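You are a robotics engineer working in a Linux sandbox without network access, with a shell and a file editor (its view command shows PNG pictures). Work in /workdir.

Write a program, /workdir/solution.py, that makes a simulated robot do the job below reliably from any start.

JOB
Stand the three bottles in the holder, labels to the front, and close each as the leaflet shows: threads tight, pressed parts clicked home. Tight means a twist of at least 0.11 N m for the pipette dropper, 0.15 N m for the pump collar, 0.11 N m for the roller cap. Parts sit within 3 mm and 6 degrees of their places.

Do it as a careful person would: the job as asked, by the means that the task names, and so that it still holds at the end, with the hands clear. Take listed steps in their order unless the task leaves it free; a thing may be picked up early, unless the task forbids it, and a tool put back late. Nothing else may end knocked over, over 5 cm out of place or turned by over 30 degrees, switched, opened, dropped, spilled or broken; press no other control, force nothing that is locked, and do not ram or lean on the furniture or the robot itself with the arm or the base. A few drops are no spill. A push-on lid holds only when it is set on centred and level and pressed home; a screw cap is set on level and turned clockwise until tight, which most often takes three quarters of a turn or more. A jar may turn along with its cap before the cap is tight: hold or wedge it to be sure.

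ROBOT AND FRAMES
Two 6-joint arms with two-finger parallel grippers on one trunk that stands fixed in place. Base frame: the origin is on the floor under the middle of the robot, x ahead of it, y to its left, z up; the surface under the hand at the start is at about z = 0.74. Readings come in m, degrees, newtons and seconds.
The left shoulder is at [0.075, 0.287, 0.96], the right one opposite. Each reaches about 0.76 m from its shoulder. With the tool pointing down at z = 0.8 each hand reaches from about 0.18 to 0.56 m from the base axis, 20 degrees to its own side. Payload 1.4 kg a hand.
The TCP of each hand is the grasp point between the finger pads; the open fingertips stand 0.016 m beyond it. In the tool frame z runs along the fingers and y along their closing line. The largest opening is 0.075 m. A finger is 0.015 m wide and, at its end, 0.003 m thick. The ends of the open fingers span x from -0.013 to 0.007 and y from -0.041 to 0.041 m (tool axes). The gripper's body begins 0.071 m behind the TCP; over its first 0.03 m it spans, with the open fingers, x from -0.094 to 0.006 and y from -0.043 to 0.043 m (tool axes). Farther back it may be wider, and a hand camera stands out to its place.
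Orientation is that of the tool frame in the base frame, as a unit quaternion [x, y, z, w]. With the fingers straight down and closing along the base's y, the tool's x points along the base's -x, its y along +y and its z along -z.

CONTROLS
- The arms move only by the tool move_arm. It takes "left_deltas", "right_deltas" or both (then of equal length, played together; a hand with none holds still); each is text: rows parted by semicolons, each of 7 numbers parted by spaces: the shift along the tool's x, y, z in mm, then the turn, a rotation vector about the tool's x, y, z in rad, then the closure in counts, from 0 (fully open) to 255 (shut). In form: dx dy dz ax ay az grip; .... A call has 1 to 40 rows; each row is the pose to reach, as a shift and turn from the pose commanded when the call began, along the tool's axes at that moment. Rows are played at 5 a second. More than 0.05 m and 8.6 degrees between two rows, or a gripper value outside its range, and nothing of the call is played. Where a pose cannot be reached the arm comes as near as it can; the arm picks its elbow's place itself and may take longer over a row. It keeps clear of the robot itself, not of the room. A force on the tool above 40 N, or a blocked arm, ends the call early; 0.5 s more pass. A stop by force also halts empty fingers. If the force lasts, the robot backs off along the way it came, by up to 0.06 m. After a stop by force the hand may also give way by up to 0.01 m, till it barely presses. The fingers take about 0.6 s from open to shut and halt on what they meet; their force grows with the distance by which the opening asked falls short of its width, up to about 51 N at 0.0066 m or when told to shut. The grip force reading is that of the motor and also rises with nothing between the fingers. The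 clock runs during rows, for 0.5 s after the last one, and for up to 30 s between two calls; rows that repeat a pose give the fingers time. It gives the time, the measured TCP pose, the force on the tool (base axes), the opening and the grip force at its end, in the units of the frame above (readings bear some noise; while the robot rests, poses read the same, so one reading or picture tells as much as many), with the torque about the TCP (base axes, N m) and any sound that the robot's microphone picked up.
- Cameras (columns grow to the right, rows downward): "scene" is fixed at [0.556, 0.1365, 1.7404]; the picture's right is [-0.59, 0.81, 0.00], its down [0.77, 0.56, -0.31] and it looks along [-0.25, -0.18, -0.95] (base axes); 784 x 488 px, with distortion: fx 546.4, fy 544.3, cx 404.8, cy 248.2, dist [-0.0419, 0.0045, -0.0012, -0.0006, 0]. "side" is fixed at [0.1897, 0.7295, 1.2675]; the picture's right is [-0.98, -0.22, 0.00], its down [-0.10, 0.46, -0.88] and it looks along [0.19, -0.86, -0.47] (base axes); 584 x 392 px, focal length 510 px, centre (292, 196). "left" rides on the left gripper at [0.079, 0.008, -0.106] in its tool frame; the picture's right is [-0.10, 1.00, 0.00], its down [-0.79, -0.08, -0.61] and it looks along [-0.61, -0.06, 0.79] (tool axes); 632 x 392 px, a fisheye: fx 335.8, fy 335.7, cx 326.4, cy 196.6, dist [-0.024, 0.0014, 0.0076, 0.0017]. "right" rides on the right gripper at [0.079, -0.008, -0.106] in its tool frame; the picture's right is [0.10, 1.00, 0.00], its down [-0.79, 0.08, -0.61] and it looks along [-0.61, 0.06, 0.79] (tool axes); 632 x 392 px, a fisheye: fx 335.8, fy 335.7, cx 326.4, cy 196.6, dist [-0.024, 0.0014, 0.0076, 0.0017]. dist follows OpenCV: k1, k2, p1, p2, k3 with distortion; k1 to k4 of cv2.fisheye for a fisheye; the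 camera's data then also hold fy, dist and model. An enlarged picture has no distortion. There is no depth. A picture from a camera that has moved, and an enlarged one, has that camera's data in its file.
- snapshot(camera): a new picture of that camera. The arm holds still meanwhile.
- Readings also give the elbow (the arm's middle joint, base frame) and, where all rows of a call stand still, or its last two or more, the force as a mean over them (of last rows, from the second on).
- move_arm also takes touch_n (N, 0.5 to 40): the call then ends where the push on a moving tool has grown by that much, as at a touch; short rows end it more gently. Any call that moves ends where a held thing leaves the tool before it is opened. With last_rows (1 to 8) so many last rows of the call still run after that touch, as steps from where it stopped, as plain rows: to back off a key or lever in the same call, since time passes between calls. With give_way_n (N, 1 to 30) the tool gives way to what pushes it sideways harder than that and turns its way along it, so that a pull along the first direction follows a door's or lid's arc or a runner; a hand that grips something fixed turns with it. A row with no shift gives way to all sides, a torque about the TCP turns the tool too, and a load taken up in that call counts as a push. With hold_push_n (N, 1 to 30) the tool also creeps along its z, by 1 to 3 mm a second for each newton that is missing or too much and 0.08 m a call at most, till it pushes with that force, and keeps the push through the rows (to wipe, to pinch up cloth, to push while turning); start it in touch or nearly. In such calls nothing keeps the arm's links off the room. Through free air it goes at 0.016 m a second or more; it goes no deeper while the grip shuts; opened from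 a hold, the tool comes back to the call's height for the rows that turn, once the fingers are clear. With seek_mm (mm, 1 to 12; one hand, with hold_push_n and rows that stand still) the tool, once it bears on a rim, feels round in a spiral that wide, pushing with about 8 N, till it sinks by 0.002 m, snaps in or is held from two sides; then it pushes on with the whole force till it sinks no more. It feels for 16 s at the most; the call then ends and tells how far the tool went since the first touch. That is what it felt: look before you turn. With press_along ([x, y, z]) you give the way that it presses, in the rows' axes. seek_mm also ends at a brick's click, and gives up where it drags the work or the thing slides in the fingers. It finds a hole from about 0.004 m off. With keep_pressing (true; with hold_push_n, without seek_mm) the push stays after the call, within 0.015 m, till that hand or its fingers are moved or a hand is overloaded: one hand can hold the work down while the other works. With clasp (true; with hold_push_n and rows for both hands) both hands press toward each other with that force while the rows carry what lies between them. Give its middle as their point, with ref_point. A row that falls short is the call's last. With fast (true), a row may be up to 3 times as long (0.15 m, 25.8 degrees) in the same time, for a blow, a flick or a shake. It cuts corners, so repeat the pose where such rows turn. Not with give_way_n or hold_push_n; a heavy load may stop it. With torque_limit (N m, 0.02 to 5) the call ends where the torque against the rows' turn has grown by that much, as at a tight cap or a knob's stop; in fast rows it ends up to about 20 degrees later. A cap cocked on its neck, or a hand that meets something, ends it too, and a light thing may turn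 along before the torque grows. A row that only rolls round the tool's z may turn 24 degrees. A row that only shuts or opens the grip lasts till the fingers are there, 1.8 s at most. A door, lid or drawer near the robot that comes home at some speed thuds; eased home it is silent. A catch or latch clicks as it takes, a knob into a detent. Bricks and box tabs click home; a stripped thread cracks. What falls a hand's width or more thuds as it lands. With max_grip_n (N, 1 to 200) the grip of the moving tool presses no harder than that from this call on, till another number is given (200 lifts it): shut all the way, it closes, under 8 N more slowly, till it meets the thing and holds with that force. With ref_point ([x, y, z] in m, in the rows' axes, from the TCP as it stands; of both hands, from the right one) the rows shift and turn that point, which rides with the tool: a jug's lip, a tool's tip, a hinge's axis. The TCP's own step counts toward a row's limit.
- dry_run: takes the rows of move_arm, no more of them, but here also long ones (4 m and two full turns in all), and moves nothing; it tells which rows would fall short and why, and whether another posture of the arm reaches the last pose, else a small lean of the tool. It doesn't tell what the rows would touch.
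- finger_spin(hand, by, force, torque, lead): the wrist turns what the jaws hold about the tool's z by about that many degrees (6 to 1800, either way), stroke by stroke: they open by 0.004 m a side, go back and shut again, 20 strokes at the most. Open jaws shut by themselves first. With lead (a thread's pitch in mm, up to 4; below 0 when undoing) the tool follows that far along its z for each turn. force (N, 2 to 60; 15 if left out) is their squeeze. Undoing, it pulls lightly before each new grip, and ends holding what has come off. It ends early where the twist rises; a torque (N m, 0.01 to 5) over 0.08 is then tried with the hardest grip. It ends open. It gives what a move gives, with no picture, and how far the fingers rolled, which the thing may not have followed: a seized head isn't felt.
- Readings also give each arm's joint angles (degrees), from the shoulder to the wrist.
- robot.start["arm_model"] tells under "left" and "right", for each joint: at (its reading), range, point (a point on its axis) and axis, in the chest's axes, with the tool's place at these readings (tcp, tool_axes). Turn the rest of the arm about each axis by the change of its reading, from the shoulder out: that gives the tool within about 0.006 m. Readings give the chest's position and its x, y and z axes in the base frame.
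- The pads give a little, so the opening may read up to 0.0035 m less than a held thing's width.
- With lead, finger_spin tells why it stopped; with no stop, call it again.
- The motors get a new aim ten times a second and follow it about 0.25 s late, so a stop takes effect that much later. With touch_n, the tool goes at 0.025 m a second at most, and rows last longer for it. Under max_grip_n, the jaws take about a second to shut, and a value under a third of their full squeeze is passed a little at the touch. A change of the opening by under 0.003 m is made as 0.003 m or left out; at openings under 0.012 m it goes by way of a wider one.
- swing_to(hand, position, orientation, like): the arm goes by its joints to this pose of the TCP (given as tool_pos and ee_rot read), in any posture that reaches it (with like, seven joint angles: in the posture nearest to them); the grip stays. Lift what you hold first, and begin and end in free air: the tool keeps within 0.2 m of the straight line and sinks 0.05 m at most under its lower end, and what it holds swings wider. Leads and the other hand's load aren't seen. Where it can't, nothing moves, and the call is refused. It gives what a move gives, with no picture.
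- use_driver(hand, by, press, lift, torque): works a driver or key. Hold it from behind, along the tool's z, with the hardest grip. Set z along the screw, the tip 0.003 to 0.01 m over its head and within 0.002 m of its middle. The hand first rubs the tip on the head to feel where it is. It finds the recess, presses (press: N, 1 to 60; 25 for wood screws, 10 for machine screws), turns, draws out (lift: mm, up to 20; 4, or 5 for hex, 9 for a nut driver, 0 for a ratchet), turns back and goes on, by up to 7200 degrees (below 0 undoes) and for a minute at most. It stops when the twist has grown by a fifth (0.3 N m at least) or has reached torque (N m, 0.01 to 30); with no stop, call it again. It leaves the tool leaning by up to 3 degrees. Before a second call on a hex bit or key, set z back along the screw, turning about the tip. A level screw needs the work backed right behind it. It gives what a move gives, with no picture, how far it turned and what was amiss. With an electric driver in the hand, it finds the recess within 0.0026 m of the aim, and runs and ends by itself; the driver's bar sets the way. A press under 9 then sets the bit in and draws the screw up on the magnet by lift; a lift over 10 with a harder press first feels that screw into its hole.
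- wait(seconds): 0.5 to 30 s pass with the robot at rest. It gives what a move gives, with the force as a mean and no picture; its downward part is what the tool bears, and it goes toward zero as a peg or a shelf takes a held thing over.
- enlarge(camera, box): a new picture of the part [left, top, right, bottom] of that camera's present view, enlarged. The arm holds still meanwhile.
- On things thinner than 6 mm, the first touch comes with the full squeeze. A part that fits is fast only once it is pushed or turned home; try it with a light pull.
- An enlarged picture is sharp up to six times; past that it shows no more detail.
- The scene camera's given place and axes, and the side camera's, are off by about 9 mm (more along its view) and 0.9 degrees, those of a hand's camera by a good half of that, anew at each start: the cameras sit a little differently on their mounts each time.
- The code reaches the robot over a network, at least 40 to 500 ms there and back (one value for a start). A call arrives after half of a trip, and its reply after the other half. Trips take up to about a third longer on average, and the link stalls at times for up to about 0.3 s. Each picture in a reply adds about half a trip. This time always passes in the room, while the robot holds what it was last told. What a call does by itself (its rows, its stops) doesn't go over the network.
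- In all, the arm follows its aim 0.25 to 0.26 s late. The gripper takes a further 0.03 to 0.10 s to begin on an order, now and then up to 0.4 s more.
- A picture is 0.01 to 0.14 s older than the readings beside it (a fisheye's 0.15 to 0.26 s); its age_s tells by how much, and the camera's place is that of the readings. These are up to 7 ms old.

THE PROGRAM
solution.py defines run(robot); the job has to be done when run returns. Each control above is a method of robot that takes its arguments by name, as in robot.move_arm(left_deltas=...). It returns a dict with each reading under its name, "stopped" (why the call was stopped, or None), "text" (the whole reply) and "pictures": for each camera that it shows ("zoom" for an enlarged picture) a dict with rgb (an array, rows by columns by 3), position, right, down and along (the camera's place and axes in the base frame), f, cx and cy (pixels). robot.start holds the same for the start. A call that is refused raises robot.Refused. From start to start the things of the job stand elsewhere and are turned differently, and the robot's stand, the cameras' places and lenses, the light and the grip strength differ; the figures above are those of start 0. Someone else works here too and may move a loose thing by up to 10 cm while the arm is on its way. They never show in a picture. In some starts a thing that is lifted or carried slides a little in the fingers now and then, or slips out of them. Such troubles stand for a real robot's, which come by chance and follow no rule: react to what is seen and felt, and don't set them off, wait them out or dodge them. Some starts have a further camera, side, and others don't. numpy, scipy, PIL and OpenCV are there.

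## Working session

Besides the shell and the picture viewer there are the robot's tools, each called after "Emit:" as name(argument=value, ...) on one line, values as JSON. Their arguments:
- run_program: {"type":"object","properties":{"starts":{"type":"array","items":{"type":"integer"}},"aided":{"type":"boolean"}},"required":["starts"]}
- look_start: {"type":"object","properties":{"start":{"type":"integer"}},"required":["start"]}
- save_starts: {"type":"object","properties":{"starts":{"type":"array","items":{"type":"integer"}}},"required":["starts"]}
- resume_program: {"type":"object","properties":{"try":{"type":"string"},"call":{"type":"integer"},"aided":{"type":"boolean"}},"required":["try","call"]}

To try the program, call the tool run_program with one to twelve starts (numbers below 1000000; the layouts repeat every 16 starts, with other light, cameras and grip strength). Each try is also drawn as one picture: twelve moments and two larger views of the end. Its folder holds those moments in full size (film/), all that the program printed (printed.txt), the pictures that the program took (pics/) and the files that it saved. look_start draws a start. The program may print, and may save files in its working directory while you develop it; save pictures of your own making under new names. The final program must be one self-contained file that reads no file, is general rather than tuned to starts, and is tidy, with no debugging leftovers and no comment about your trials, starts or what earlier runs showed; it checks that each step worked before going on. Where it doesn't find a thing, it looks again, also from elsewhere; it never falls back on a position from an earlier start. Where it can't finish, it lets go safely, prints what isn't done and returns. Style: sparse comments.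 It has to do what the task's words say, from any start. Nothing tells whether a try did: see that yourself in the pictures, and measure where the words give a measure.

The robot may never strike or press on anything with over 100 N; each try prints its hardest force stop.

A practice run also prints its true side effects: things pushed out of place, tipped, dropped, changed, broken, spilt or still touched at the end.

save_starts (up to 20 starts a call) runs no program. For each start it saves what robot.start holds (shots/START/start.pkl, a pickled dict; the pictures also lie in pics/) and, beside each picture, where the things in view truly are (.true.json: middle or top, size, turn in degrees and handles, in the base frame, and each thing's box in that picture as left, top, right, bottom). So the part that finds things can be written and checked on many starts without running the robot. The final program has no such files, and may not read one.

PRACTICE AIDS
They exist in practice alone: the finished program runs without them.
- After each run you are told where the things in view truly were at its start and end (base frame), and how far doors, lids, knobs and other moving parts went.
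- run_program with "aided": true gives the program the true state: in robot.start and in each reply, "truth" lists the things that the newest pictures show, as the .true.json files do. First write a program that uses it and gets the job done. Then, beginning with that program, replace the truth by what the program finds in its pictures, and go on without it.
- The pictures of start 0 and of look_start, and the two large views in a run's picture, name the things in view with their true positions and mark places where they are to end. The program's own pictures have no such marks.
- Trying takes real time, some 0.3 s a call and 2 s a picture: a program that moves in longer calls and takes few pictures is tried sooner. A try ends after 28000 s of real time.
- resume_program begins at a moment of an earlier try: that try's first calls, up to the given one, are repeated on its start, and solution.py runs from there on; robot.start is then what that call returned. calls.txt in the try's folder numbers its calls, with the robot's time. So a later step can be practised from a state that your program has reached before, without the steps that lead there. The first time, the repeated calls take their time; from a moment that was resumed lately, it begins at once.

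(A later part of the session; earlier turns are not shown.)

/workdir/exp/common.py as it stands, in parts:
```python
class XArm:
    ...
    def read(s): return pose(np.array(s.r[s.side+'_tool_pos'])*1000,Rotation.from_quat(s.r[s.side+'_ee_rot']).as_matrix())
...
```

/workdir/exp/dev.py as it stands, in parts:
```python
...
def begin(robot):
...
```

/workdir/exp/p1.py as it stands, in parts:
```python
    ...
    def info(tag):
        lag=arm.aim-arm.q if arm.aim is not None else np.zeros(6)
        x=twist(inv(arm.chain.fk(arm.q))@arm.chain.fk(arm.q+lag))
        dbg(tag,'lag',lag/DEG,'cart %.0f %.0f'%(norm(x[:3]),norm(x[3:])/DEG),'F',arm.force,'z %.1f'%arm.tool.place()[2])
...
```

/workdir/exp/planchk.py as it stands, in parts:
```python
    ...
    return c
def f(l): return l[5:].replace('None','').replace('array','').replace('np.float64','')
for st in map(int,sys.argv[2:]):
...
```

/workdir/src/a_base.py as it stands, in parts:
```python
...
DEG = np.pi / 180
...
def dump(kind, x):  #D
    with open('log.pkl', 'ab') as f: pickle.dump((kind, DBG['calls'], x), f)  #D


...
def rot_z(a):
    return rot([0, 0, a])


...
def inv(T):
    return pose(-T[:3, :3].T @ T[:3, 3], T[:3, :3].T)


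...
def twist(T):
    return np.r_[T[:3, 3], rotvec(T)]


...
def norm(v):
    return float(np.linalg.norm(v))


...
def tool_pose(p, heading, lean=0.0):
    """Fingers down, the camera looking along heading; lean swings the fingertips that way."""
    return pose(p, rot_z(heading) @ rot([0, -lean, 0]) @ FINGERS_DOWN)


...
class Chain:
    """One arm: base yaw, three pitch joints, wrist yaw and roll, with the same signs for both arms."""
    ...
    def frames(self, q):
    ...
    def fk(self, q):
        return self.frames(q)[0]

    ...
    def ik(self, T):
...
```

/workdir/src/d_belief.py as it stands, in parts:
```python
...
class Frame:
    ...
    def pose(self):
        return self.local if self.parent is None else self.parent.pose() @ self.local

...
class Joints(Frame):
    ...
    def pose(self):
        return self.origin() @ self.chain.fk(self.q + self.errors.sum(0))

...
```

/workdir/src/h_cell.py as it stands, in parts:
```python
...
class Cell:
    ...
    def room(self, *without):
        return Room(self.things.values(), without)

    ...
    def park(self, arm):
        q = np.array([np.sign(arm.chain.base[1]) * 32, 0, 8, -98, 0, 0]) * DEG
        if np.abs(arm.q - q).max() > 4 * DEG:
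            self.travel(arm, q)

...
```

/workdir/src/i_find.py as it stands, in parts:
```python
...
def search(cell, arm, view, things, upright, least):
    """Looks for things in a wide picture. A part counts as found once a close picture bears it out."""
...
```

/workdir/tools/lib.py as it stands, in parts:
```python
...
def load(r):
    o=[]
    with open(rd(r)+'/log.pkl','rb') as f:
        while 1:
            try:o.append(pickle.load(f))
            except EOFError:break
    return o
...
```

```bash
cd /workdir && cat src/d_belief.py; cat exp/m3.py exp/dev.py tools/mk.py tools/l.sh
```

```text
# ---------------------------------------------------------------- keeping track

def doubt(xy, z, tilt, yaw):
    """The covariance of a pose in its own frame, from millimetres and degrees."""
    return np.diag(np.array([xy, xy, z, tilt * DEG, tilt * DEG, yaw * DEG]) ** 2)


def about(T, point, cov):
    """A covariance that is given in the room's axes at a point, as one of the pose T."""
    A = adjoint(inv(T) @ pose(point))
    return A @ cov @ A.T


class Belief:
    """One Kalman filter over the poses of the arms, their cameras and the things."""

    def __init__(self):
        self.frames = []
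        self.cov = np.zeros((0, 0))
        self.room = Frame(self, None, np.eye(4), np.zeros((6, 6)))

    def add(self, frame, cov):
        self.frames.append(frame)
        self.cov = block_diag(self.cov, cov)
        return slice(len(self.cov) - len(cov), len(self.cov))

    def relative(self, a, b):
        """The pose of b in a, its derivative by the state, and its covariance."""
        T = b.pose()
        H = adjoint(inv(T)) @ (b.jacobian() - a.jacobian())
        return inv(a.pose()) @ T, H, H @ self.cov @ H.T

    def update(self, H, info, pull):
        gain = self.cov @ H.T @ np.linalg.inv(np.eye(len(H)) + info @ H @ self.cov @ H.T)
        self.cov = self.cov - gain @ info @ H @ self.cov
        self.cov = (self.cov + self.cov.T) / 2
        step = gain @ pull
        for frame in self.frames:
            frame.correct(step[frame.at])

    def assume(self, H, residual, sigma):
        info = np.diag(1 / np.square(sigma))
        self.update(H, info, info @ residual)


class Frame:
    """An uncertain pose that rides on a parent."""

    def __init__(self, belief, parent, local, cov):
        self.belief, self.parent, self.local = belief, parent, local
        self.at = belief.add(self, cov)

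    def pose(self):
        return self.local if self.parent is None else self.parent.pose() @ self.local

    def place(self):
        return self.pose()[:3, 3]

    def jacobian(self):
        J = np.zeros((6, len(self.belief.cov))) if self.parent is None else self.parent.jacobian()
        J[:, self.at] += adjoint(self.pose())
        return J

    def correct(self, step):
        self.local = self.local @ from_twist(step)

    def loosen(self, cov):
        self.belief.cov[self.at, self.at] += cov

    def put(self, parent, local, cov):
        self.parent, self.local = parent, local
        self.belief.cov[self.at] = self.belief.cov[:, self.at] = 0
        self.loosen(cov)

    def attach(self, parent):
        """Changes the parent and keeps all that is known."""
        self.local, H, _ = self.belief.relative(parent, self)
        self.parent = parent
        A = np.eye(len(self.belief.cov))
        A[self.at] = H
        self.belief.cov = A @ self.belief.cov @ A.T

    def rename_axes(self, R):
        self.local, A = self.local @ pose(R=R), np.eye(len(self.belief.cov))
        A[self.at, self.at] = adjoint(pose(R=R.T))
        self.belief.cov = A @ self.belief.cov @ A.T


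class Size:
    """By what share something looks bigger than its solid. One picture can't tell that from its being nearer."""

    def __init__(self, belief, sigma):
        self.share = 0.0
        self.at = belief.add(self, np.array([[sigma ** 2]]))

    def correct(self, step):
        self.share += step[0]


class Joints(Frame):
    """An arm's end. Each joint is read off by a lasting error, by one that wanders with the posture, and by its play."""

    ERRORS = np.array([[1.2, 1.2, 1.2, 2.0, 2.0, 2.0],
                       [0.08, 0.12, 0.12, 0.3, 0.35, 0.25],
                       [0.15, 0.03, 0.03, 0.45, 0.4, 0.3]]) * DEG
    JOLT = np.diag((ERRORS * [[0], [2.5], [2]]).ravel() ** 2)

    def __init__(self, belief, chain, q):
        self.chain, self.q, self.errors = chain, q, np.zeros((3, 6))
        self.foot = Frame(belief, belief.room, pose(chain.base), doubt(2, 3, 0.3, 0.3))
        super().__init__(belief, self.foot, None, np.diag(self.ERRORS.ravel() ** 2))

    def origin(self):
        return self.foot.pose() @ pose(-self.chain.base)

    def offsets(self):
        """The errors that will still hold after a move."""
        return self.errors[:2].sum(0)

    def pose(self):
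        return self.origin() @ self.chain.fk(self.q + self.errors.sum(0))

    def jacobian(self):
        _, points, axes = self.chain.frames(self.q + self.errors.sum(0))
        J = self.foot.jacobian()
        J[:, self.at] = np.tile(adjoint(self.origin()) @ np.c_[np.cross(points, axes), axes].T, 3)
        return J

    def correct(self, step):
        self.errors = self.errors + step.reshape(3, 6)

    def forget(self, wandering, play, scale=1.0):
        """Keeps these shares of what is known of the two errors that change."""
        keep, cov = np.r_[np.ones(6), np.full(6, wandering), play], self.belief.cov
        cov[self.at] *= keep[:, None]
        cov[:, self.at] *= keep
        self.loosen(np.diag((1 - keep ** 2) * (scale * self.ERRORS.ravel()) ** 2))
        self.errors = self.errors * keep.reshape(3, 6)

    def moved_to(self, q):
        self.forget(np.exp(-norm(q - self.q) / 0.7), np.abs(q - self.q) < 0.3 * DEG)
        self.q = q


class Sighting:
    """What a picture shows of a solid where its frame is thought to be. Slips are frames that may have moved
    unseen, each with a covariance."""

    def __init__(self, view, camera, frame, solid, blockers=(), slips=()):
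        self.frame, self.slips, self.support, self.surprise = frame, slips, 0.0, 0.0
        T, H, _ = frame.belief.relative(camera, frame)
        H[:3, frame.size.at] += inv(T)[:3, 3:]
        T[:3, 3] /= 1 + frame.size.share
        cov = H @ frame.belief.cov @ H.T + doubt(0.1, 0.1, 0.1, 0.1)
        cov += sum(H[:, slipped.at] @ slip @ H[:, slipped.at].T for slipped, slip in slips)
        middle, radius = bounds(solid)
        centre = apply(T, middle)
        if centre[2] < 30 or not view.shows(view.project(centre), -radius * view.f / centre[2] / 2):
            return
        self.fit = fit = view.search(solid, T, cov, blockers)
        ray, pixel = unit(centre) @ T[:3, :3], centre[2] / view.f
        floor = doubt(0.2 * pixel, 0.2 * pixel, *[np.hypot(0.25 * pixel / radius / DEG, 0.08)] * 2)
        floor[:3, :3] += np.outer(ray, ray) * (norm(centre) * (0.25 * pixel / radius + 0.0008)) ** 2
        A, prior = adjoint(pose(middle)), np.linalg.inv(cov)
        soften = np.linalg.inv(np.eye(6) + fit.info @ A @ floor @ A.T)
        info, pull = soften @ fit.info, soften @ (fit.info + prior / 2) @ twist(inv(T) @ fit.T)
        step = np.linalg.solve(prior + info, pull)
        self.surprise, self.lesson = np.sqrt(step @ prior @ step), (H, info, pull)
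        if fit.count >= (45 if slips else 15) and self.surprise < 7:
            self.support = fit.support
        self.note = ('  fit', getattr(frame, 'name', 'fingers'), 'SLIP' * bool(slips), 'sup %.2f weak %.2f n %d surprise %.1f' % (fit.support, fit.weakest, fit.count, self.surprise), np.r_[step[:3], step[3:] / DEG], 'size %.1f%%' % (100 * frame.size.share))  #D
        self.drawn = [solid, fit.T, False, blockers]; DBG['draw'].append(self.drawn)  #D

    def learn(self):
        self.drawn[2] = True; dbg(*self.note)  #D
        for slipped, slip in self.slips:
            slipped.loosen(slip)
        self.frame.belief.update(*self.lesson)
class Enough(Exception): pass
_attempt=attempt
def attempt(cell,step,*a):
    t=_attempt(cell,step,*a)
    if t:
        DBG['troubles']=DBG.get('troubles',0)+1;print('[%d]'%DBG['calls'],t)
        if DBG['troubles']>=MAXTROUBLE: raise Enough()
    return t
def run(robot):
    c=begin(robot);DBG['keep']=KEEP
    P={n:18 for n in(*BOTTLES,*CLOSURES) if ONLY is None or n in ONLY};tr={}
    todo=[('survey',lambda:attempt(c,survey))]*(not RESUME)+[('work',lambda:work(c,P,tr)),('inspect',lambda:attempt(c,inspect)),('work2',lambda:work(c,P,tr))]
    steps(c,*todo,('park',lambda:[c.park(a) for a in c.arms]))
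    print('not home',[n for n in P if not c.things[n].home],'t=%.0f'%DBG.get('clock',0))
KEEP=True
ONLY=None
MAXTROUBLE=6
import base64, zlib, traceback
NAMES={'capping holder':'holder','dropper show bottle':'brown bottle','spray show bottle':'green bottle','roller show bottle':'blue bottle','spray pump':'pump','neck wiper':'wiper','pipette dropper':'dropper','pump collar':'collar','spray button':'button','spray cover':'cover','roller ball':'ball','roller cap':'cap','closure tray':'rack','show bottle tray':'white tray'}
DBG['truth']={}
def TRUTH(n):
    t=DBG['truth'].get(n)
    return '' if t is None else '<%s %s y%d t%d>'%(n[:6],np.round(np.r_[t['centre'][:2],t['foot_top_z']]*1000).astype(int),t['yaw'],t['tilt'])
def truepose(t):
    n=NAMES[t['name']];c=np.array(t['centre'])*1000;R=rot_z(t['yaw']*DEG)
    if n=='holder': return pose([*c[:2],740],R)@pose([0,2,0])
    if n=='rack': return pose([*c[:2],744],R)@pose([0,72,0])
    if n=='white tray': return pose([*c[:2],744],R)
    if n=='dropper' and t['tilt']>30: return pose(c,rot_z((t['yaw']-90)*DEG)@rot([0,t['tilt']*DEG,0]))@pose([0,0,-49.5])
    return pose([*c[:2],808 if n=='pump' else 744],R)
def from_truth(cell):
    for n,t in DBG['truth'].items():
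        th=cell.things[n];th.known=True;th.put(cell.belief.room,truepose(t),doubt(1.5,.1,.1,.7) if n!='dropper' else doubt(2,2,3,0))
SKIP=('belief','cell','robot','solid','skin','hull','at','things','arms','frames','seats','holder')
def _enc(cell,v):
    if isinstance(v,(Frame,Size)): return('@f',cell.belief.frames.index(v))
    if isinstance(v,Arm): return('@a',cell.arms.index(v))
    if isinstance(v,Grasp): return('#g',cell.arms.index(v.arm),v.part.name,HOLDS[v.part.name].index(v.hold),v.spin,v.lean)
    return v
def _dec(cell,v):
    if isinstance(v,tuple) and len(v)==2 and isinstance(v[0],str) and v[0][0]=='@': return (cell.belief.frames if v[0]=='@f' else cell.arms)[v[1]]
    if isinstance(v,tuple) and len(v)==6 and v[0]=='#g': return Grasp(cell.arms[v[1]],cell.things[v[2]],HOLDS[v[2]][v[3]],v[4],v[5])
    return v
def state(cell):
    def d(o):
        o=dict(vars(o))
        if 'chain' in o: o['chain']=vars(o['chain'])
        if 'lens' in o: o['lens']={k:v for k,v in o['lens'].items() if k!='rgb'}
        return {k:_enc(cell,v) for k,v in o.items() if k not in SKIP}
    return dict(objs=[d(o) for o in[cell]+cell.arms+cell.belief.frames],cov=cell.belief.cov)
def restore(cell,S):
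    fr=cell.belief.frames
    if len(S['objs'])<len(fr)+3:
        k=fr.index(cell.things['white tray']);new=fr[k:k+4];del fr[k:k+4];fr+=new;at=0
        for f in fr: n=f.at.stop-f.at.start;f.at=slice(at,at+n);at+=n
        cell.belief.cov[-14:]=cell.belief.cov[:,-14:]=0;cell.belief.cov[-1,-1]=cell.belief.cov[-8,-8]=4e-4
    for o,d in zip([cell]+cell.arms+cell.belief.frames,S['objs']):
        for k,v in d.items():
            if k=='chain': c=Chain.__new__(Chain);vars(c).update(v);v=c
            if k=='lens': v=dict(v,rgb=np.zeros((392,632,3),np.uint8))
            if k!='held': setattr(o,k,_dec(cell,v))
    n=len(S['cov']);cell.belief.cov[:n,:n]=S['cov']
def MARK(tag):
    dbg('=====',tag,'t=%.0f'%DBG.get('clock',0),'real %.0f'%(time.time()-DBG['t0']));dump('mark',(tag,zlib.compress(pickle.dumps(state(DBG['cell'])))))
_call=Cell.call
def _logged(self,name,**k):
    DBG['calls']+=1;r=_call(self,name,**k);DBG['cell']=self
    if r.get('clock') is not None: DBG['clock']=r['clock']
    for t in r.get('truth') or[]:
        if t['name'] in NAMES: DBG['truth'][NAMES[t['name']]]=t
    extra=[l for l in r['text'].split('\n') if l and not l.startswith(('clock','left_','right_','chest','left joints','right joints','truth','stops so far'))]
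    if name not in('enlarge','snapshot') and(extra or r['stopped']): dbg('  TEXT',str(extra)[:400])
    return r
Cell.call=_logged
def _flush():
    if DBG.get('pic') is not None:
        P=DBG['pic'];P['fits']=[(_name(s),T,g,[(_name(b),B) for b,B in bl]) for s,T,g,bl in DBG['draw']];dump('pic',P)
    DBG['pic']=None;DBG['draw']=[]
def _name(s):
    return('F',s.width/1.02,s.margin) if isinstance(s,Fingers) else([n for n in SHAPES if SHAPES[n] is s]+['?'])[0]
_view=as_view
def as_view(p):
    v=_view(p);_flush();DBG['npic']+=1;cv2.imwrite('p%03d.jpg'%DBG['npic'],np.asarray(p['rgb'])[:,:,::-1],[1,97,cv2.IMWRITE_JPEG_SAMPLING_FACTOR,cv2.IMWRITE_JPEG_SAMPLING_FACTOR_444])
    DBG['pic']=dict({k:v for k,v in p.items() if k!='rgb'},n=DBG['npic'],at=DBG['calls'],truth=dict(DBG['truth']),state=zlib.compress(pickle.dumps(state(DBG['cell']))) if DBG.get('keep') else None);dbg(' pic',DBG['npic'],'f %d'%p['f'])
    return v
def begin(robot):
    DBG['t0']=time.time()
    for t in robot.start.get('truth') or[]:
        if t['name'] in NAMES: DBG['truth'][NAMES[t['name']]]=t
    if RESUME:
        calls,start,S=pickle.loads(base64.b64decode(RESUME));now=robot.start
        class R:
            def __getattr__(s,k): return start if k=='start' else getattr(robot,k)
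        cell=Cell(R());cell.robot=robot;restore(cell,pickle.loads(zlib.decompress(S)));DBG['calls']=0;DBG['base']=calls;dump('start',start)
    else:
        cell=Cell(robot);dump('start',{k:({c:dict(p,rgb=p['rgb'][:1,:1]) for c,p in v.items()} if k=='pictures' else v) for k,v in robot.start.items()})
    DBG['cell']=cell
    return cell
def steps(cell,*todo):
    for tag,f in todo:
        MARK(tag)
        try: f()
        except Exception as e:
            dbg('FAILED',traceback.format_exc()[-700:]);print('FAILED',tag,repr(e));break
    MARK('end');_flush()
import sys,glob,base64
sys.path.insert(0,'/workdir')
from tools.lib import *
# mk.py main.py [run tag]  -> dev solution.py (optionally resumed from a mark)
main=sys.argv[1];res=''
if len(sys.argv)>2:
    L=load(sys.argv[2]);st=[x for k,c,x in L if k=='start'][0];c,x=[(c,x) for k,c,x in L if k=='mark' and (x[0]==sys.argv[3] or str(c)==sys.argv[3])][-1]
    res=base64.b64encode(pickle.dumps((c,st,x[1]))).decode();n=len(open(rd(sys.argv[2])+'/calls.txt').read().strip().split('\n'));last=max(c for k,c,x in L)
    print('resume',rd(sys.argv[2]),'call',n-last+c)
txt='\n\n'.join(open(f).read() for f in sorted(glob.glob('/workdir/src/*.py'))+['/workdir/exp/dev.py',main])+'\nRESUME=%r\n'%res
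compile(txt,'solution.py','exec');open('/workdir/solution.py','w').write(txt)
#!/bin/bash
# l.sh RUN.START from to [grep -v pattern] [width]
d=$(printf "runs/%03d_start%s" ${1%.*} ${1#*.})
awk -v a=$2 -v b=$3 '{ if (match($0,/^\[[0-9]+\]/)) n=substr($0,2,RLENGTH-2)+0; if(n>=a&&n<=b) print }' /workdir/$d/log.txt | grep -vE "${4:-ZZZ}" | sed -E 's/  +/ /g; s/\[ /[/g; s/ \]/]/g; s/ bottle//g; s/surprise/s/; s/ size -?[0-9.]+%//' | cut -c1-${5:-190}
```

```bash
cd /workdir && grep -n "body" -r runs/028_start53/calls.txt runs/028_start53/log.txt | head -20; ls runs/028_start53 | head -20; ls runs; df -h /workdir | tail -1
```

```text
runs/028_start53/log.txt:337:[152]   TEXT ["right hand out of reach, approached as far as the arm can: row 11 (row 11: the arm would meet the robot's body; short by 0.016 m and 0.0 degrees)"]
runs/028_start53/log.txt:342:[154]   TEXT ["right hand out of reach, approached as far as the arm can: row 2 (row 2: the arm would meet the robot's body; short by 0.005 m and 0.0 degrees)"]
calls.txt
film
film.png
log.pkl
log.txt
p001.jpg
p002.jpg
p003.jpg
p004.jpg
p005.jpg
p006.jpg
p007.jpg
p008.jpg
p009.jpg
p010.jpg
p011.jpg
p012.jpg
p013.jpg
p014.jpg
p015.jpg
002_start3
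003_start0
004_start1
005_start0
005_start13
006_start1
006_start13
006_start6
007_start17
007_start22
008_start22
009_start13
010_start13
011_start13
012_start13
013_start13
014_start13
016_start15
017_start0
017_start20
017_start23
017_start26
017_start28
017_start3
017_start5
017_start8
017_start9
018_start13
018_start6
019_start32
019_start35
019_start36
019_start39
019_start45
019_start47
020_start35
021_start35
022_start35
023_start15
024_start35
024_start47
025_start1
025_start10
025_start11
025_start2
025_start35
025_start9
026_start10
026_start11
026_start35
026_start47
027_start49
027_start50
027_start53
027_start56
027_start57
027_start63
028_start49
028_start50
028_start53
028_start56
028_start57
028_start63
/dev/vda        252G  3.4G   78G   5% /
```

```bash
cd /workdir && cat > exp/body.py <<'E'
def run(robot):
    c=begin(robot);out=[]
    for a in c.arms: c.park(a)
    shown=0
    for a in c.arms:
        s=np.sign(a.chain.base[1])
        for yaw in (-75,-45,-20,0,20,45):
          for lean in (-33,-17,0,15,28,40,46):
            for z in (755,800,870):
              for roll in ((0,-90,90) if a.side=='right' else (0,)):
                rs=np.arange(400,140,-12.);rows=[];qs=[]
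                back=inv(a.chain.fk(a.aim))
                for r in rs:
                    T=tool_pose([*(a.chain.base[:2]+r*np.array([np.cos(s*yaw*DEG),np.sin(s*yaw*DEG)])),z],s*yaw*DEG,lean*DEG)@pose(R=rot_z(roll*DEG))
                    q=a.chain.ik(T)
                    if q is None or a.chain.room(q)<0: continue
                    qs.append(np.r_[r,q]);rows.append("%.3f %.3f %.3f %.6f %.6f %.6f 0"%tuple(twist(back@T)))
                if not rows: continue
                try: t=robot.dry_run(**{a.side+'_deltas':'; '.join(rows)})['text']
                except robot.Refused as e: t='REFUSED '+str(e)
                out.append((a.side,yaw,lean,z,roll,np.array(qs),t))
    pickle.dump(out,open('body.pkl','wb'));print(len(out))
E
python3 tools/mk.py exp/body.py; grep -n "gripped" runs/028_start49/log.txt | head; grep -B3 -A3 "missed" runs/028_start49/log.txt | cut -c1-150 | head -30
```

```text
171:[54]  gripped 17.300
229:[84]  gripped 33.100
247:[96]  gripped 18.700
305:[125]  gripped 15.100
354:[152]  gripped 16.200
409:[181]  gripped 25.200
457:[205]  gripped 26.600
464:[210]  gripped 24.100
476:[217]  gripped 24.100
483:[222]  gripped 24.100
[83]   fit green bottle  sup 0.73 weak 0.56 n 374 surprise 1.7 [ 0.52  0.71  0.94  0.16 -0.24 -0.02] size 0.5%
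[83]  close in [-0.52 -0.58 -1.86] -1.880 seen
[84]  gripped 33.100
[84] TROUBLE the fingers missed the green bottle
[88] ===== green bottle t=184 real 274
[88] PLAN direct green bottle 2.216 here 0.018 there 0.016
[88] PLAN green bottle 2.216 left h 66 lean 28.000 spin 200.000 via None
--
[441]   fit cap  sup 0.67 weak 0.36 n 465 surprise 1.0 [ 2.17 -2.91  0.64 -0.54 -0.35 -0.02] size -0.0%
[441]  close in [-2.24 -1.71  1.51] 0.576 seen
[442]  gripped 31.000
[442] TROUBLE the fingers missed the cap
[446] ===== cap t=1013 real 1289
[446] PLAN direct cap 0.494 here 0.125 there 0.016
[446] PLAN cap 0.494 left h 17 lean 22.000 spin 340.000 via None
--
[478]   fit cap  sup 0.73 weak 0.60 n 483 surprise 0.3 [ 0.04  0.05 -0.03 -0.03 -0.04  0.01] size -0.0%
[478]  close in [0.48 0.24 0.72] 0.783 seen
[479]  gripped 29.500
[479] TROUBLE the fingers missed the cap
[483] ===== cap t=1083 real 1361
[483] STROKES cap 2.861 right [  8. 140. 180.]
[485]  pic 200 f 930
--
[490]   fit cap  sup 0.73 weak 0.58 n 483 surprise 0.9 [-0.   -0.26 -0.25 -0.05  0.04 -0.01] size -0.1%
[490]  close in [ 0.2  -0.96 -1.64] -1.595 seen
[491]  gripped 29.200
[491] TROUBLE the fingers missed the cap
[495] FAILED Traceback (most recent call last):
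  File "solution.py", line 2313, in steps
```

Emit:
run_program(starts=[53], aided=true)

```text
start 53: the program ran to its end; ended at 44 s after 508 calls; force stops 0; side effects: none; picture: runs/029_start53/film.png
truly, at the start (base frame, m): capping holder middle [0.441, -0.154, 0.758], turned 21.0 degrees; dropper show bottle middle [0.527, 0.104, 0.781], turned -76.0 degrees; spray show bottle middle [0.439, 0.169, 0.781], turned -76.0 degrees; roller show bottle middle [0.512, 0.187, 0.781], turned -76.0 degrees; spray pump middle [0.492, -0.384, 0.789], turned -88.0 degrees; neck wiper middle [0.422, -0.3, 0.75], turned -88.0 degrees; pipette dropper middle [0.337, -0.38, 0.756], turned 74.0 degrees; pump collar middle [0.426, -0.4, 0.751], turned -88.0 degrees; spray button middle [0.351, -0.353, 0.751], turned -88.0 degrees; spray cover middle [0.374, 0.153, 0.767], turned -76.0 degrees; roller ball middle [0.424, -0.35, 0.755], turned -88.0 degrees; roller cap middle [0.415, 0.077, 0.759], turned -76.0 degrees; closure tray middle [0.419, -0.35, 0.774], turned -88.0 degrees; face cloth middle [0.596, 0.366, 0.758], its own corners [[0.694, 0.454, 0.756], [0.505, 0.455, 0.747], [0.496, 0.303, 0.747], [0.694, 0.276, 0.751]], 39% lying open; face cloth tray middle [0.595, 0.365, 0.76], turned -90.0 degrees; show bottle tray middle [0.454, 0.13, 0.745], turned -76.0 degrees
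truly, at the end (base frame, m): capping holder middle [0.441, -0.154, 0.758], turned 21.0 degrees; dropper show bottle middle [0.527, 0.104, 0.781], turned -76.0 degrees; spray show bottle middle [0.439, 0.169, 0.781], turned -76.0 degrees; roller show bottle middle [0.512, 0.187, 0.781], turned -76.0 degrees; spray pump middle [0.492, -0.384, 0.789], turned -88.0 degrees; neck wiper middle [0.422, -0.3, 0.75], turned -88.0 degrees; pipette dropper middle [0.337, -0.38, 0.756], turned 74.0 degrees; pump collar middle [0.426, -0.4, 0.751], turned -88.0 degrees; spray button middle [0.351, -0.353, 0.751], turned -88.0 degrees; spray cover middle [0.374, 0.153, 0.767], turned -76.0 degrees; roller ball middle [0.424, -0.35, 0.755], turned -88.0 degrees; roller cap middle [0.415, 0.077, 0.759], turned -76.0 degrees
504
```

```bash
cd /workdir && cat > /tmp/b.py <<'E'
import pickle,re,collections,numpy as np
O=pickle.load(open('runs/029_start53/body.pkl','rb'))
print(collections.Counter(re.sub(r'[0-9.]+','N',o[-1])[:150] for o in O).most_common(8))
for o in O:
    if 'body' in o[-1]: print(o[:5],o[-1][:900]);break
E
python3 /tmp/b.py
```

```text
[('every row is in reach', 120), ("right hand would fall short: row N, N, N, N, N (row N: the arm would meet the robot's body; short by N m and N degrees; no clear posture reaches the l", 34), ("right hand would fall short: row N (row N: the arm would meet the robot's body; short by N m and N degrees; no clear posture reaches the last pose fro", 31), ("right hand would fall short: row N, N (row N: the arm would meet the robot's body; short by N m and N degrees; no clear posture reaches the last pose ", 30), ("right hand would fall short: row N, N, N, N (row N: the arm would meet the robot's body; short by N m and N degrees; no clear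 posture reaches the last", 28), ("right hand would fall short: row N, N, N (row N: the arm would meet the robot's body; short by N m and N degrees; no clear posture reaches the last po", 26), ("right hand would fall short: row N, N, N, N, N, N, N, N, N, N, N, N, N, N, N, N, N, N, N, N, N, N (row N: the arm would meet the robot's body; short b", 23), ("right hand would fall short: row N, N, N, N, N, N (row N: the arm would meet the robot's body; short by N m and N degrees; no clear posture reaches th", 23)]
('left', -75, -33, 755, 0) left hand would fall short: row 1, 2, 3, 4, 5, 6, 7, 8, 9, 10, 11, 12, 13, 14, 15, 16, 17 (row 1: the arm would meet the robot's body; short by 0.159 m and 29.0 degrees; no clear posture reaches the last pose from here)
```

```bash
cd /workdir && cat > /tmp/b.py <<'E'
import pickle,re,collections,numpy as np
O=pickle.load(open('runs/029_start53/body.pkl','rb'))
D={}
for side,yaw,lean,z,roll,qs,t in O:
    m=re.search(r'short: row ([0-9, ]+) \(',t)
    bad=[int(x) for x in m.group(1).split(',')] if m else []
    if 'REFUSED' in t: s='R'
    else:
        s='%3d'%(qs[min(bad)-1,0]) if bad else '  -'
        if bad and bad!=list(range(min(bad),len(qs)+1)): s+='*'
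        if bad and 'body' not in t: s+='?'
    D[side,roll,yaw,lean,z]=s+'/%d'%qs[-1,0]
for side,roll in(('right',0),('right',90),('right',-90),('left',0)):
    print(side,roll)
    for lean in(-33,-17,0,15,28,40,46):
        print('%3d'%lean,' | '.join(' '.join('%-4s'%D.get((side,roll,yaw,lean,z),'').split('/')[0] for z in(755,800,870)) for yaw in(-75,-45,-20,0,20,45)))
print([ (k[3:],v.split('/')[1]) for k,v in D.items() if k[:3]==('right',0,0)])
E
python3 /tmp/b.py
```

```text
right 0
-33 340  316  280  | 184  196  184  |   -    -    -  |   -    -    -  |   -    -    -  |   -  160  148 
-17 400  400  376  | 196  196  184  |   -    -    -  |   -    -    -  |   -    -    -  | 148  148  160 
  0 400  400  400  | 208  208  184  |   -  148  160  |   -  148  160  | 148  148  160  | 160  148  160 
 15 400  400  400  | 268  220  184  | 232  172  196  | 220  172  196  | 232  172  196  | 292  184  196 
 28 400  400  400  | 292  280  208  | 244  244  208  | 244  232  208  | 256  244  208  | 304  292  208 
 40 400  400  400  | 292  292  196  | 256  256  196  | 244  256  196  | 268  268  196  | 316  316  196 
 46 400  400  400  | 268  304  208  |   -  256  196  |   -  256  196  |   -  268  196  | 292  316  220 
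right 90
-33 364  340  280  | 184  184    -  |   -  148    -  |   -    -    -  | 160  148    -  | 184  196    - 
-17 400  400  388  | 196  196    -  | 148  148    -  |   -    -    -  | 184  172    -  | 196  196    - 
  0 400  400  400  | 208  208  184  | 172  160  148  | 160  160    -  | 196  196  148  | 220  220  184 
 15 400  400  400  | 280  220  184  | 184  184  148  | 172  172    -  | 208  208  148  | 244  244  196 
 28 400  400  400  | 316  232  184  | 220  196  148  |   -    -    -  |   -  220  160  | 232  244  196 
 40 400  400  400  | 340    -  196  |   -    -  172  |   -    -  172  |   -    -  172  | 268  256  220 
 46 400  400  400  | 340    -  220  |   -    -  160  |   -    -  160  | 268    -  160  | 292    -  220 
right -90
-33 364? 340? 280? | 364? 340? 280? | 160  148    -  |   -    -    -  |   -  148    -  | 172  184    - 
-17 400? 400? 400? | 400? 400? 400? | 184  172    -  |   -    -    -  | 148  148    -  | 184  184    - 
  0 400? 400? 400? | 292  292  184  | 196  196  148  | 160  160    -  | 172  172  148  | 208  208  184 
 15 400? 400? 400? | 316  316  196  | 220  220  148  | 172  172    -  | 184  184  148  | 220  220  184 
 28 400? 400  400  | 304  316  208  |   -  220  160  |   -    -    -  |   -    -  148  |   -  232  196 
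 40 400? 400? 400  | 316  328  244  |   -    -  184  |   -    -  172  |   -    -  172  |   -    -  208 
 46 400? 400? 400  | 340  328  280  | 268    -  160  |   -    -  160  |   -    -  160  |   -    -  220 
left 0
-33 340  316  280  | 184  196  196  |   -    -    -  |   -    -    -  |   -    -    -  |   -  160  148 
-17 400  400  376  | 196  196  184  |   -    -    -  |   -    -    -  |   -    -    -  | 148  148  148 
  0 400  400  400  | 208  208  184  |   -  148  160  |   -  148  160  | 148  148  160  | 160  148  160 
 15 400  400  400  | 268  220  196  | 232  172  196  | 220  160  196  | 232  172  184  | 292  184  184 
 28 400  400  400  | 292  280  208  | 244  244  208  | 244  244  208  | 256  244  208  | 304  292  208 
 40 400  400  400  | 292  292  196  | 256  256  196  | 244  256  196  | 268  268  196  | 316  316  196 
 46 400  400  400  | 268  304  208  |   -  256  196  |   -  256  196  |   -  268  196  | 292  316  220 
[((-33, 755), '148'), ((-33, 800), '148'), ((-33, 870), '148'), ((-17, 755), '148'), ((-17, 800), '148'), ((-17, 870), '148'), ((0, 755), '148'), ((0, 800), '148'), ((0, 870), '148'), ((15, 755), '148'), ((15, 800), '148'), ((15, 870), '148'), ((28, 755), '184'), ((28, 800), '148'), ((28, 870), '148'), ((40, 755), '232'), ((40, 800), '208'), ((40, 870), '148'), ((46, 755), '256'), ((46, 800), '244'), ((46, 870), '148')]
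```

```bash
cd /workdir && cat exp/off.py | head -40; cat > /tmp/b2.py <<'E'
import pickle,re,sys,glob,numpy as np
exec('\n'.join(open(f).read() for f in sorted(glob.glob('src/[a-g]*.py'))))
np.set_printoptions(precision=0,suppress=True,linewidth=200)
st=pickle.load(open('shots/0/start.pkl','rb'))
from tools.lib import load
st=[x for k,c,x in load('29.53') if k=='start'][0]
ch=Chain(st['arm_model']['right'],np.array(st['chest position']))
print(ch.points, ch.rest[:3,3])
O=pickle.load(open('runs/029_start53/body.pkl','rb'))
for side,yaw,lean,z,roll,qs,t in O:
    if side!='right' or roll!=0 or yaw==-75: continue
    m=re.search(r'short: row ([0-9, ]+) \(',t)
    if not m or z==870 and lean<15: continue
    b=int(m.group(1).split(',')[0])
    if b<2 or lean<0: continue
    q=(qs[b-1,1:]+qs[b-2,1:])/2;T,P,_=ch.frames(q)
    if yaw in(0,-45,45): print(yaw,lean,z,'q',q[1:4]/DEG,'P3',P[3],'P4',P[4],'P5',P[5],'tcp',T[:3,3])
E
PYTHONPATH=. python3 /tmp/b2.py
```

```text
import sys; sys.path.insert(0,'/workdir')
from tools.lib import *
import os,json,time
SRC=sorted(glob.glob('/workdir/src/*.py'))
for f in SRC: exec(compile(open(f).read(),f,'exec'),globals())
exec(open('/workdir/exp/dev.py').read().split("def MARK")[0])
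out=[]
def dbg(*a): out.append(' '.join('%.2f'%x if isinstance(x,(float,np.floating)) else str(x) for x in a))
def dump(*a): pass
def MARK(*a): pass
RUNS=['16','17.0','17.3','17.20','17.5','17.23','17.8','17.28','17.9','17.26']
def start_of(r):
    s=[x for k,c,x in load(r) if k=='start'][0]
    for p in s['pictures'].values(): p['rgb']=np.zeros((392,632,3),np.uint8)
    return s
def cell_at(r,p):
    class R: start=start_of(r)
    c=Cell(R);restore(c,pickle.loads(zlib.decompress(p['state'])));return c
def view_of(p,arm):
    return as_view(dict(p,rgb=p['rgb']))Traceback (most recent call last):
  File "/tmp/b2.py", line 2, in <module>
    exec('\n'.join(open(f).read() for f in sorted(glob.glob('src/[a-g]*.py'))))
    ~~~~^^^^^^^^^^^^^^^^^^^^^^^^^^^^^^^^^^^^^^^^^^^^^^^^^^^^^^^^^^^^^^^^^^^^^^^
  File "<string>", line 4, in <module>
ModuleNotFoundError: No module named 'cv2'
```

```bash
cd /workdir && sed -i '1a sys.path.insert(0,"/workdir")' /tmp/b2.py && sed -i '/^st=pickle/d' /tmp/b2.py && python3 /tmp/b2.py
```

```text
[[  59.9  -300.1   919.2 ]
 [  79.89 -300.07  960.1 ]
 [  79.92 -300.09 1224.08]
 [ 324.92 -300.05 1284.14]
 [ 364.41 -300.15 1210.16]
 [ 324.92 -300.15 1174.84]] [ 280.86 -300.15 1043.79]
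-45 0 755 q [ 21.81  48.25 -70.06] P3 [ 242.38 -117.55  995.36] P4 [270.38 -89.7  921.38] P5 [ 242.46 -117.62  886.06] tcp [ 211.29 -148.78  755.  ]
-45 0 800 q [ 12.8   45.58 -58.38] P3 [ 242.38 -117.55 1040.39] P4 [270.37 -89.7  966.41] P5 [ 242.45 -117.63  931.09] tcp [ 211.29 -148.78  800.04]
-45 15 755 q [ 20.55  49.04 -84.6 ] P3 [ 239.76 -120.17  998.58] P4 [280.34 -79.73 937.34] P5 [ 259.84 -100.24  893.  ] tcp [ 253.72 -106.35  755.01]
-45 15 800 q [  2.15  57.23 -74.39] P3 [ 205.8  -154.13 1043.63] P4 [ 246.39 -113.69  982.39] P5 [ 225.89 -134.19  938.05] tcp [ 219.77 -140.3   800.06]
-45 15 870 q [-18.19  54.64 -51.45] P3 [ 180.33 -179.6  1113.67] P4 [ 220.92 -139.16 1052.43] P5 [ 200.41 -159.67 1008.09] tcp [ 194.29 -165.78  870.1 ]
-45 28 755 q [  18.71   56.81 -103.52] P3 [ 218.34 -141.59  987.91] P4 [267.63 -92.45 941.13] P5 [ 254.7  -105.38  891.4 ] tcp [270.69 -89.38 755.  ]
-45 28 800 q [  5.65  56.94 -90.59] P3 [ 209.85 -150.08 1032.96] P4 [ 259.13 -100.94  986.18] P5 [ 246.21 -113.87  936.45] tcp [262.2  -97.88 800.05]
-45 28 870 q [-25.45  61.46 -64.01] P3 [ 158.91 -201.02 1103.03] P4 [ 208.2  -151.88 1056.25] P5 [ 195.27 -164.81 1006.52] tcp [ 211.26 -148.81  870.12]
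-45 40 755 q [  19.11   68.35 -127.46] P3 [ 185.24 -174.69  967.43] P4 [ 240.33 -119.75  936.14] P5 [ 234.99 -125.09  883.7 ] tcp [270.68 -89.39 754.98]
-45 40 800 q [   4.1   66.4 -110.5] P3 [ 185.23 -174.7  1012.5 ] P4 [ 240.32 -119.75  981.21] P5 [ 234.99 -125.09  928.77] tcp [270.68 -89.39 800.05]
-45 40 870 q [-43.37  73.12 -69.74] P3 [ 117.31 -242.62 1082.61] P4 [ 172.4  -187.68 1051.32] P5 [ 167.07 -193.01  998.88] tcp [ 202.76 -157.31  870.16]
-45 46 755 q [  21.66   78.87 -146.52] P3 [ 153.02 -206.9   953.59] P4 [ 210.13 -149.95  930.61] P5 [ 208.7  -151.38  877.67] tcp [ 253.71 -106.36  754.93]
-45 46 800 q [   6.72   69.46 -122.18] P3 [ 178.48 -181.45  998.7 ] P4 [ 235.59 -124.49  975.72] P5 [ 234.16 -125.92  922.77] tcp [279.17 -80.9  800.04]
-45 46 870 q [-45.71  76.93 -77.21] P3 [ 110.56 -249.37 1068.84] P4 [ 167.66 -192.42 1045.86] P5 [ 166.23 -193.85  992.92] tcp [ 211.24 -148.83  870.18]
0 0 800 q [  1.11  59.37 -60.49] P3 [ 258.   -300.05 1040.42] P4 [ 297.49 -300.15  966.44] P5 [ 258.   -300.16  931.12] tcp [ 213.94 -300.15  800.06]
0 15 755 q [ 13.21  60.58 -88.79] P3 [ 266.3  -300.05  998.59] P4 [ 323.59 -300.15  937.35] P5 [ 294.59 -300.16  893.01] tcp [ 285.95 -300.15  755.02]
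0 15 800 q [ -8.98  67.37 -73.4 ] P3 [ 218.28 -300.05 1043.67] P4 [ 275.57 -300.15  982.43] P5 [ 246.57 -300.16  938.09] tcp [ 237.92 -300.15  800.1 ]
0 15 870 q [-15.07  52.54 -52.46] P3 [ 242.27 -300.05 1113.67] P4 [ 299.56 -300.15 1052.43] P5 [ 270.56 -300.16 1008.09] tcp [ 261.92 -300.15  870.1 ]
0 28 755 q [  11.77   68.09 -107.86] P3 [ 236.01 -300.05  987.92] P4 [ 305.61 -300.15  941.14] P5 [ 287.33 -300.16  891.42] tcp [ 309.94 -300.15  755.02]
0 28 800 q [ -4.7   67.41 -90.72] P3 [ 223.99 -300.05 1032.99] P4 [ 293.59 -300.15  986.21] P5 [ 275.31 -300.16  936.48] tcp [ 297.93 -300.15  800.09]
0 28 870 q [-25.45  61.46 -64.01] P3 [ 199.97 -300.05 1103.03] P4 [ 269.57 -300.15 1056.25] P5 [ 251.29 -300.16 1006.52] tcp [ 273.9  -300.15  870.12]
0 40 755 q [  14.35   79.41 -133.77] P3 [ 189.2  -300.05  967.42] P4 [ 267.   -300.15  936.14] P5 [ 259.46 -300.16  883.7 ] tcp [ 309.94 -300.15  754.98]
0 40 800 q [  -3.68   74.23 -110.55] P3 [ 201.19 -300.05 1012.53] P4 [ 278.99 -300.15  981.24] P5 [ 271.45 -300.16  928.8 ] tcp [ 321.93 -300.15  800.09]
0 40 870 q [-43.37  73.12 -69.74] P3 [ 141.14 -300.05 1082.61] P4 [ 218.95 -300.15 1051.32] P5 [ 211.4  -300.16  998.88] tcp [ 261.88 -300.15  870.16]
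0 46 800 q [  -3.13   80.   -122.87] P3 [ 179.64 -300.05  998.75] P4 [ 260.29 -300.15  975.76] P5 [ 258.27 -300.16  922.82] tcp [ 321.93 -300.15  800.09]
0 46 870 q [-51.39  77.99 -72.6 ] P3 [ 119.59 -300.05 1068.85] P4 [ 200.24 -300.15 1045.87] P5 [ 198.22 -300.16  992.92] tcp [ 261.88 -300.15  870.19]
45 0 755 q [ 14.67  59.86 -74.53] P3 [ 208.5  -448.64  995.37] P4 [ 236.36 -476.63  921.39] P5 [ 208.43 -448.71  886.07] tcp [ 177.28 -417.55  755.02]
45 0 800 q [  1.11  59.37 -60.49] P3 [ 200.01 -440.14 1040.42] P4 [ 227.86 -468.14  966.44] P5 [ 199.94 -440.22  931.12] tcp [ 168.78 -409.06  800.06]
45 15 755 q [ 24.12  43.02 -82.15] P3 [ 256.8  -496.93  998.57] P4 [ 297.24 -537.51  937.33] P5 [ 276.73 -517.01  892.99] tcp [ 270.62 -510.89  755.  ]
45 15 800 q [ -5.95  64.93 -73.98] P3 [ 180.41 -420.54 1043.66] P4 [ 220.85 -461.13  982.42] P5 [ 200.34 -440.62  938.08] tcp [ 194.23 -434.5   800.09]
45 15 870 q [-15.07  52.54 -52.46] P3 [ 188.89 -429.02 1113.67] P4 [ 229.33 -469.6  1052.43] P5 [ 208.82 -449.1  1008.09] tcp [ 202.71 -442.98  870.1 ]
45 28 755 q [  20.4    53.91 -102.3 ] P3 [ 226.89 -467.02  987.91] P4 [ 276.04 -516.31  941.13] P5 [ 263.11 -503.39  891.4 ] tcp [ 279.1  -519.37  755.  ]
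45 28 800 q [  7.96  54.2  -90.16] P3 [ 218.4  -458.53 1032.95] P4 [ 267.55 -507.82  986.17] P5 [ 254.62 -494.9   936.44] tcp [ 270.61 -510.88  800.04]
45 28 870 q [-25.45  61.46 -64.01] P3 [ 158.98 -399.11 1103.03] P4 [ 208.12 -448.4  1056.25] P5 [ 195.19 -435.47 1006.52] tcp [ 211.19 -451.46  870.12]
45 40 755 q [  21.69   62.7  -124.39] P3 [ 202.28 -442.41  967.43] P4 [ 257.22 -497.5   936.14] P5 [ 251.89 -492.16  883.7 ] tcp [ 287.58 -527.86  754.98]
45 40 800 q [   8.6    60.97 -109.57] P3 [ 202.28 -442.41 1012.48] P4 [ 257.22 -497.5   981.2 ] P5 [ 251.88 -492.16  928.76] tcp [ 287.58 -527.85  800.04]
45 40 870 q [-43.37  73.12 -69.74] P3 [ 117.38 -357.51 1082.61] P4 [ 172.32 -412.6  1051.32] P5 [ 166.99 -407.27  998.88] tcp [ 202.69 -442.96  870.16]
45 46 755 q [  22.72   73.36 -142.08] P3 [ 170.07 -410.2   953.61] P4 [ 227.02 -467.3   930.63] P5 [ 225.59 -465.87  877.69] tcp [ 270.61 -510.88  754.95]
45 46 800 q [   8.82   66.74 -121.55] P3 [ 187.04 -427.17  998.69] P4 [ 244.   -484.27  975.71] P5 [ 242.56 -482.84  922.77] tcp [ 287.58 -527.85  800.03]
45 46 870 q [-40.39  75.64 -81.25] P3 [ 119.11 -359.24 1068.84] P4 [ 176.07 -416.35 1045.85] P5 [ 174.64 -414.92  992.91] tcp [ 219.66 -459.93  870.17]
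```

```bash
cd /workdir && cat > /tmp/b3.py <<'E'
import pickle,re,sys,glob,numpy as np
sys.path.insert(0,"/workdir")
exec('\n'.join(open(f).read() for f in sorted(glob.glob('src/[a-g]*.py'))))
from tools.lib import load
from scipy.optimize import differential_evolution as de
st=[x for k,c,x in load('29.53') if k=='start'][0]
ch=Chain(st['arm_model']['right'],np.array(st['chest position']))
O=pickle.load(open('runs/029_start53/body.pkl','rb'))
Ts=[];bad=[];info=[]
for side,yaw,lean,z,roll,qs,t in O:
    if side!='right' or yaw==-75 or 'REFUSED' in t: continue
    m=re.search(r'short: row ([0-9, ]+) \(',t)
    if m and 'body' not in t: continue
    B=[int(x)-1 for x in m.group(1).split(',')] if m else []
    for i,q in enumerate(qs):
        if q[0]<190: continue
        Ts.append(ch.fk(q[1:]));bad.append(i in B);info.append((yaw,lean,z,roll,q[0]))
Ts=np.array(Ts);bad=np.array(bad);print(len(bad),bad.sum())
H=np.array([[x,y,z] for x in(-100,12) for y in(-62,62) for z in(-135,-52)]+[[x,y,-240] for x in(-92,4) for y in(-48,48)]+[[112,0,-120]])
def pts(H): return np.einsum('nij,kj->nki',Ts[:,:3,:3],H)+Ts[:,None,:3,3]
def gap(p,P):
    x0,y0,z0,x1,y1=p
    a=np.stack([P[...,0]-x0,np.maximum(np.abs(P[...,1])-y0,0),np.maximum(P[...,2]-z0,0)],-1)
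    return np.linalg.norm(a,axis=-1).min(1)
for name,H_ in(('boxes',H),('rear',np.array([[x,y,z] for x in(-100,12) for y in(-62,62) for z in(-100,)])),('one',np.array([[-44,0,-100.]])),('two',np.array([[-70,y,z] for y in(-40,40) for z in(-80,-140)]))):
    P=pts(H_)
    def f(p):
        g=gap(p,P);thr=np.percentile(g[bad],99);return (g[~bad]<thr).sum()
    r=de(f,[(-100,160),(250,480),(780,1100),(0,1),(0,1)],seed=0,maxiter=25,popsize=10,tol=0,polish=False)
    g=gap(r.x,P);print(name,r.x[:3].round(),r.fun,'thr',np.percentile(g[bad],[90,99,100]).round(),'good low',np.percentile(g[~bad],[0,1,5]).round())
    print([info[i] for i in np.where(bad)[0][np.argsort(-g[bad])[:5]]])
E
python3 /tmp/b3.py | sed 's/np.float64//g'
```

```text
4945 438
boxes [ 44. 403. 815.] 418.0 thr [115. 128. 159.] good low [ 73.  95. 117.]
[(0, 15, 870, 0, (196.0)), (-20, 15, 870, 0, (196.0)), (20, 15, 870, 0, (196.0)), (45, 15, 870, 0, (196.0)), (-45, 28, 755, 90, (316.0))]
rear [-59. 347. 790.] 1415.0 thr [286. 309. 327.] good low [190. 218. 242.]
[(0, 15, 870, 0, (196.0)), (45, 15, 755, 0, (292.0)), (0, 28, 870, 0, (208.0)), (0, 40, 800, 0, (256.0)), (0, 28, 755, 0, (244.0))]
one [-72. 380. 819.] 1206.0 thr [354. 368. 379.] good low [254. 289. 314.]
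[(0, 15, 870, 0, (196.0)), (45, 15, 755, 0, (292.0)), (0, 15, 755, 0, (220.0)), (0, 28, 755, 0, (244.0)), (0, 28, 870, 0, (208.0))]
two [ -6. 420. 896.] 2164.0 thr [267. 300. 317.] good low [ 99. 145. 186.]
[(0, 15, 755, 0, (220.0)), (0, 15, 870, 0, (196.0)), (0, 28, 755, 0, (244.0)), (0, 15, 755, 0, (208.0)), (0, 28, 800, 0, (232.0))]
```

```bash
cd /workdir && grep -h "TEXT" runs/019*/log.txt runs/02[5-8]*/log.txt | sed -E 's/^\[[0-9]+\] +TEXT //; s/[0-9]+(\.[0-9]+)?/N/g' | cut -c1-170 | sort | uniq -c | sort -rn | head -20; tools/l.sh 28.53 150 160 "pic|fit" 220
```

```text
    153 ['stops so far: N']
     33 ['heard: snap']
      2 ['stops so far: N', 'stopped in row N (right hand): the arm was blocked; the commanded pose is now the measured one']
      2 ['stops so far: N', 'stopped in row N (right hand): the arm was blocked (hand on something outside); the commanded pose is now the measured one']
      2 ['stopped in row N (right hand): the arm was blocked (hand on something outside); the commanded pose is now the measured one']
      2 ['heard: snap', 'stops so far: N']
      2 ["right hand out of reach, approached as far as the arm can: row N (row N: the arm would meet the robot's body; short by N m and N degrees)"]
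      1 ['stopped in row N (right hand): the held thing left the tool; the commanded pose is now the measured one']
      1 ['heard: snap', 'stopped in row N (right hand): the arm was blocked; the commanded pose is now the measured one']
[151] left wiper [-0.16 0.12 66.15] [0.12 0.15 0.44] <wiper [380 -173 820 833] y-66 t0>
[151] ===== dropper t=278 real 428
[151] PLAN direct dropper 3.419 here 1.493 there 1.315
[151] PLAN dropper 3.419 right h 62 lean 34.000 spin 180.000 via None
[152] TEXT ["right hand out of reach, approached as far as the arm can: row 11 (row 11: the arm would meet the robot's body; short by 0.016 m and 0.0 degrees)"]
[153] hover [22.56 -1.64 55.02] opening 38.400
[153] close in [21.8 -1.64 42.54] 47.605 seen
[154] TEXT ["right hand out of reach, approached as far as the arm can: row 2 (row 2: the arm would meet the robot's body; short by 0.005 m and 0.0 degrees)"]
[155] settle [1, 3, 4] [0.59 -11.99 -5.05 18.47 0.01 -0.03]
[156] close in [22.45 -1.28 40.17] 46.007 seen
[158] settle [1, 3, 4] [0.6 -12.06 -5.01 18.52 0.01 -0.13]
[159] close in [20.77 -2.68 42.44] 47.235 seen
```

```bash
cd /workdir && grep -E "TROUBLE|PLAN [a-z]+ [0-9]" runs/028_start56/log.txt | cut -c1-120; tools/l.sh 28.63 205 232 "pic|fit" 150
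```

```text
[101] PLAN wiper 1.286 right h 9.400 lean 22.000 spin 0.000 via None
[132] PLAN dropper 9.328 left h 84 lean 40.000 spin 180.000 via None
[146] TROUBLE the fingers missed the dropper
[150] PLAN dropper 8.103 left h 84 lean 40.000 spin 180.000 via None
[155] TROUBLE the left arm can't reach
[159] PLAN dropper 10.225 right h 84 lean 40.000 spin 180.000 via None
[166] TROUBLE the fingers missed the dropper
[170] PLAN dropper 12.589 right h 84 lean 46.000 spin 180.000 via None
[176] TROUBLE the fingers missed the dropper
[180] PLAN dropper 12.420 right h 84 lean 46.000 spin 180.000 via None
[186] TROUBLE the fingers missed the dropper
[190] PLAN dropper 12.495 right h 84 lean 46.000 spin 180.000 via None
[196] TROUBLE the fingers missed the dropper
    if DBG['troubles']>=MAXTROUBLE: raise Enough()
[205] close in [-13.77 -9.51 50.41] 52.789 seen
[207] settle [1, 3, 4] [1.47 -5.78 -1.18 7.39 -4.1 -2.14]
[208] close in [-13.45 -9.36 50.49] 52.773 seen
[210] settle [1, 3, 4] [1.62 -5.2 -2.05 8.22 -4.73 -2.61]
[211] close in [-14.23 -9.61 49.91] 52.487 seen
[213] settle [1, 3, 4] [1.4 -5.77 -1.12 7.22 -4.17 -2.]
[214] close in [-13.56 -9.23 49.55] 51.904 seen
[216] settle [1, 3, 4] [1.47 -5.93 -0.38 6.22 -4.2 -2.08]
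[217] close in [-13.12 -8.25 48.41] 50.531 seen
[219] settle [1, 3, 4] [1.44 -4.94 -2.33 8.15 -4.19 -2.37]
[220] close in [-14.68 -8.82 50.62] 53.193 seen
[222] settle [1, 3, 4] [1.38 -5.34 -1.98 7.92 -3.96 -1.74]
[223] close in [-13.96 -8.99 50.74] 53.127 seen
[225] settle [1, 3, 4] [1.39 -5.44 -1.72 7.81 -4.15 -1.81]
[226] TROUBLE the fingers don't get round the dropper
[230] FAILED Traceback (most recent call last):
 File "solution.py", line 2313, in steps
 try: f()
 ~^^
 File "solution.py", line 2330, in <lambda>
 todo=[('survey',lambda:attempt(c,survey))]*(not RESUME)+[('work',lambda:work(c,P,tr)),('inspect',lambda:attempt(c,inspect)),('work2',lambda:work(c,P,
 ~~~~^^^^^^^^
 File "solution.py", line 2196, in work
 trouble = attempt(cell, advance, cell.things[ready[0]])
 File "solution.py", line 2325, in attempt
 if DBG['troubles']>=MAXTROUBLE: raise Enough()
 ^^^^^^^^^^^^^^
<run_path>.Enough

[230] ===== end t=524 real 913
```

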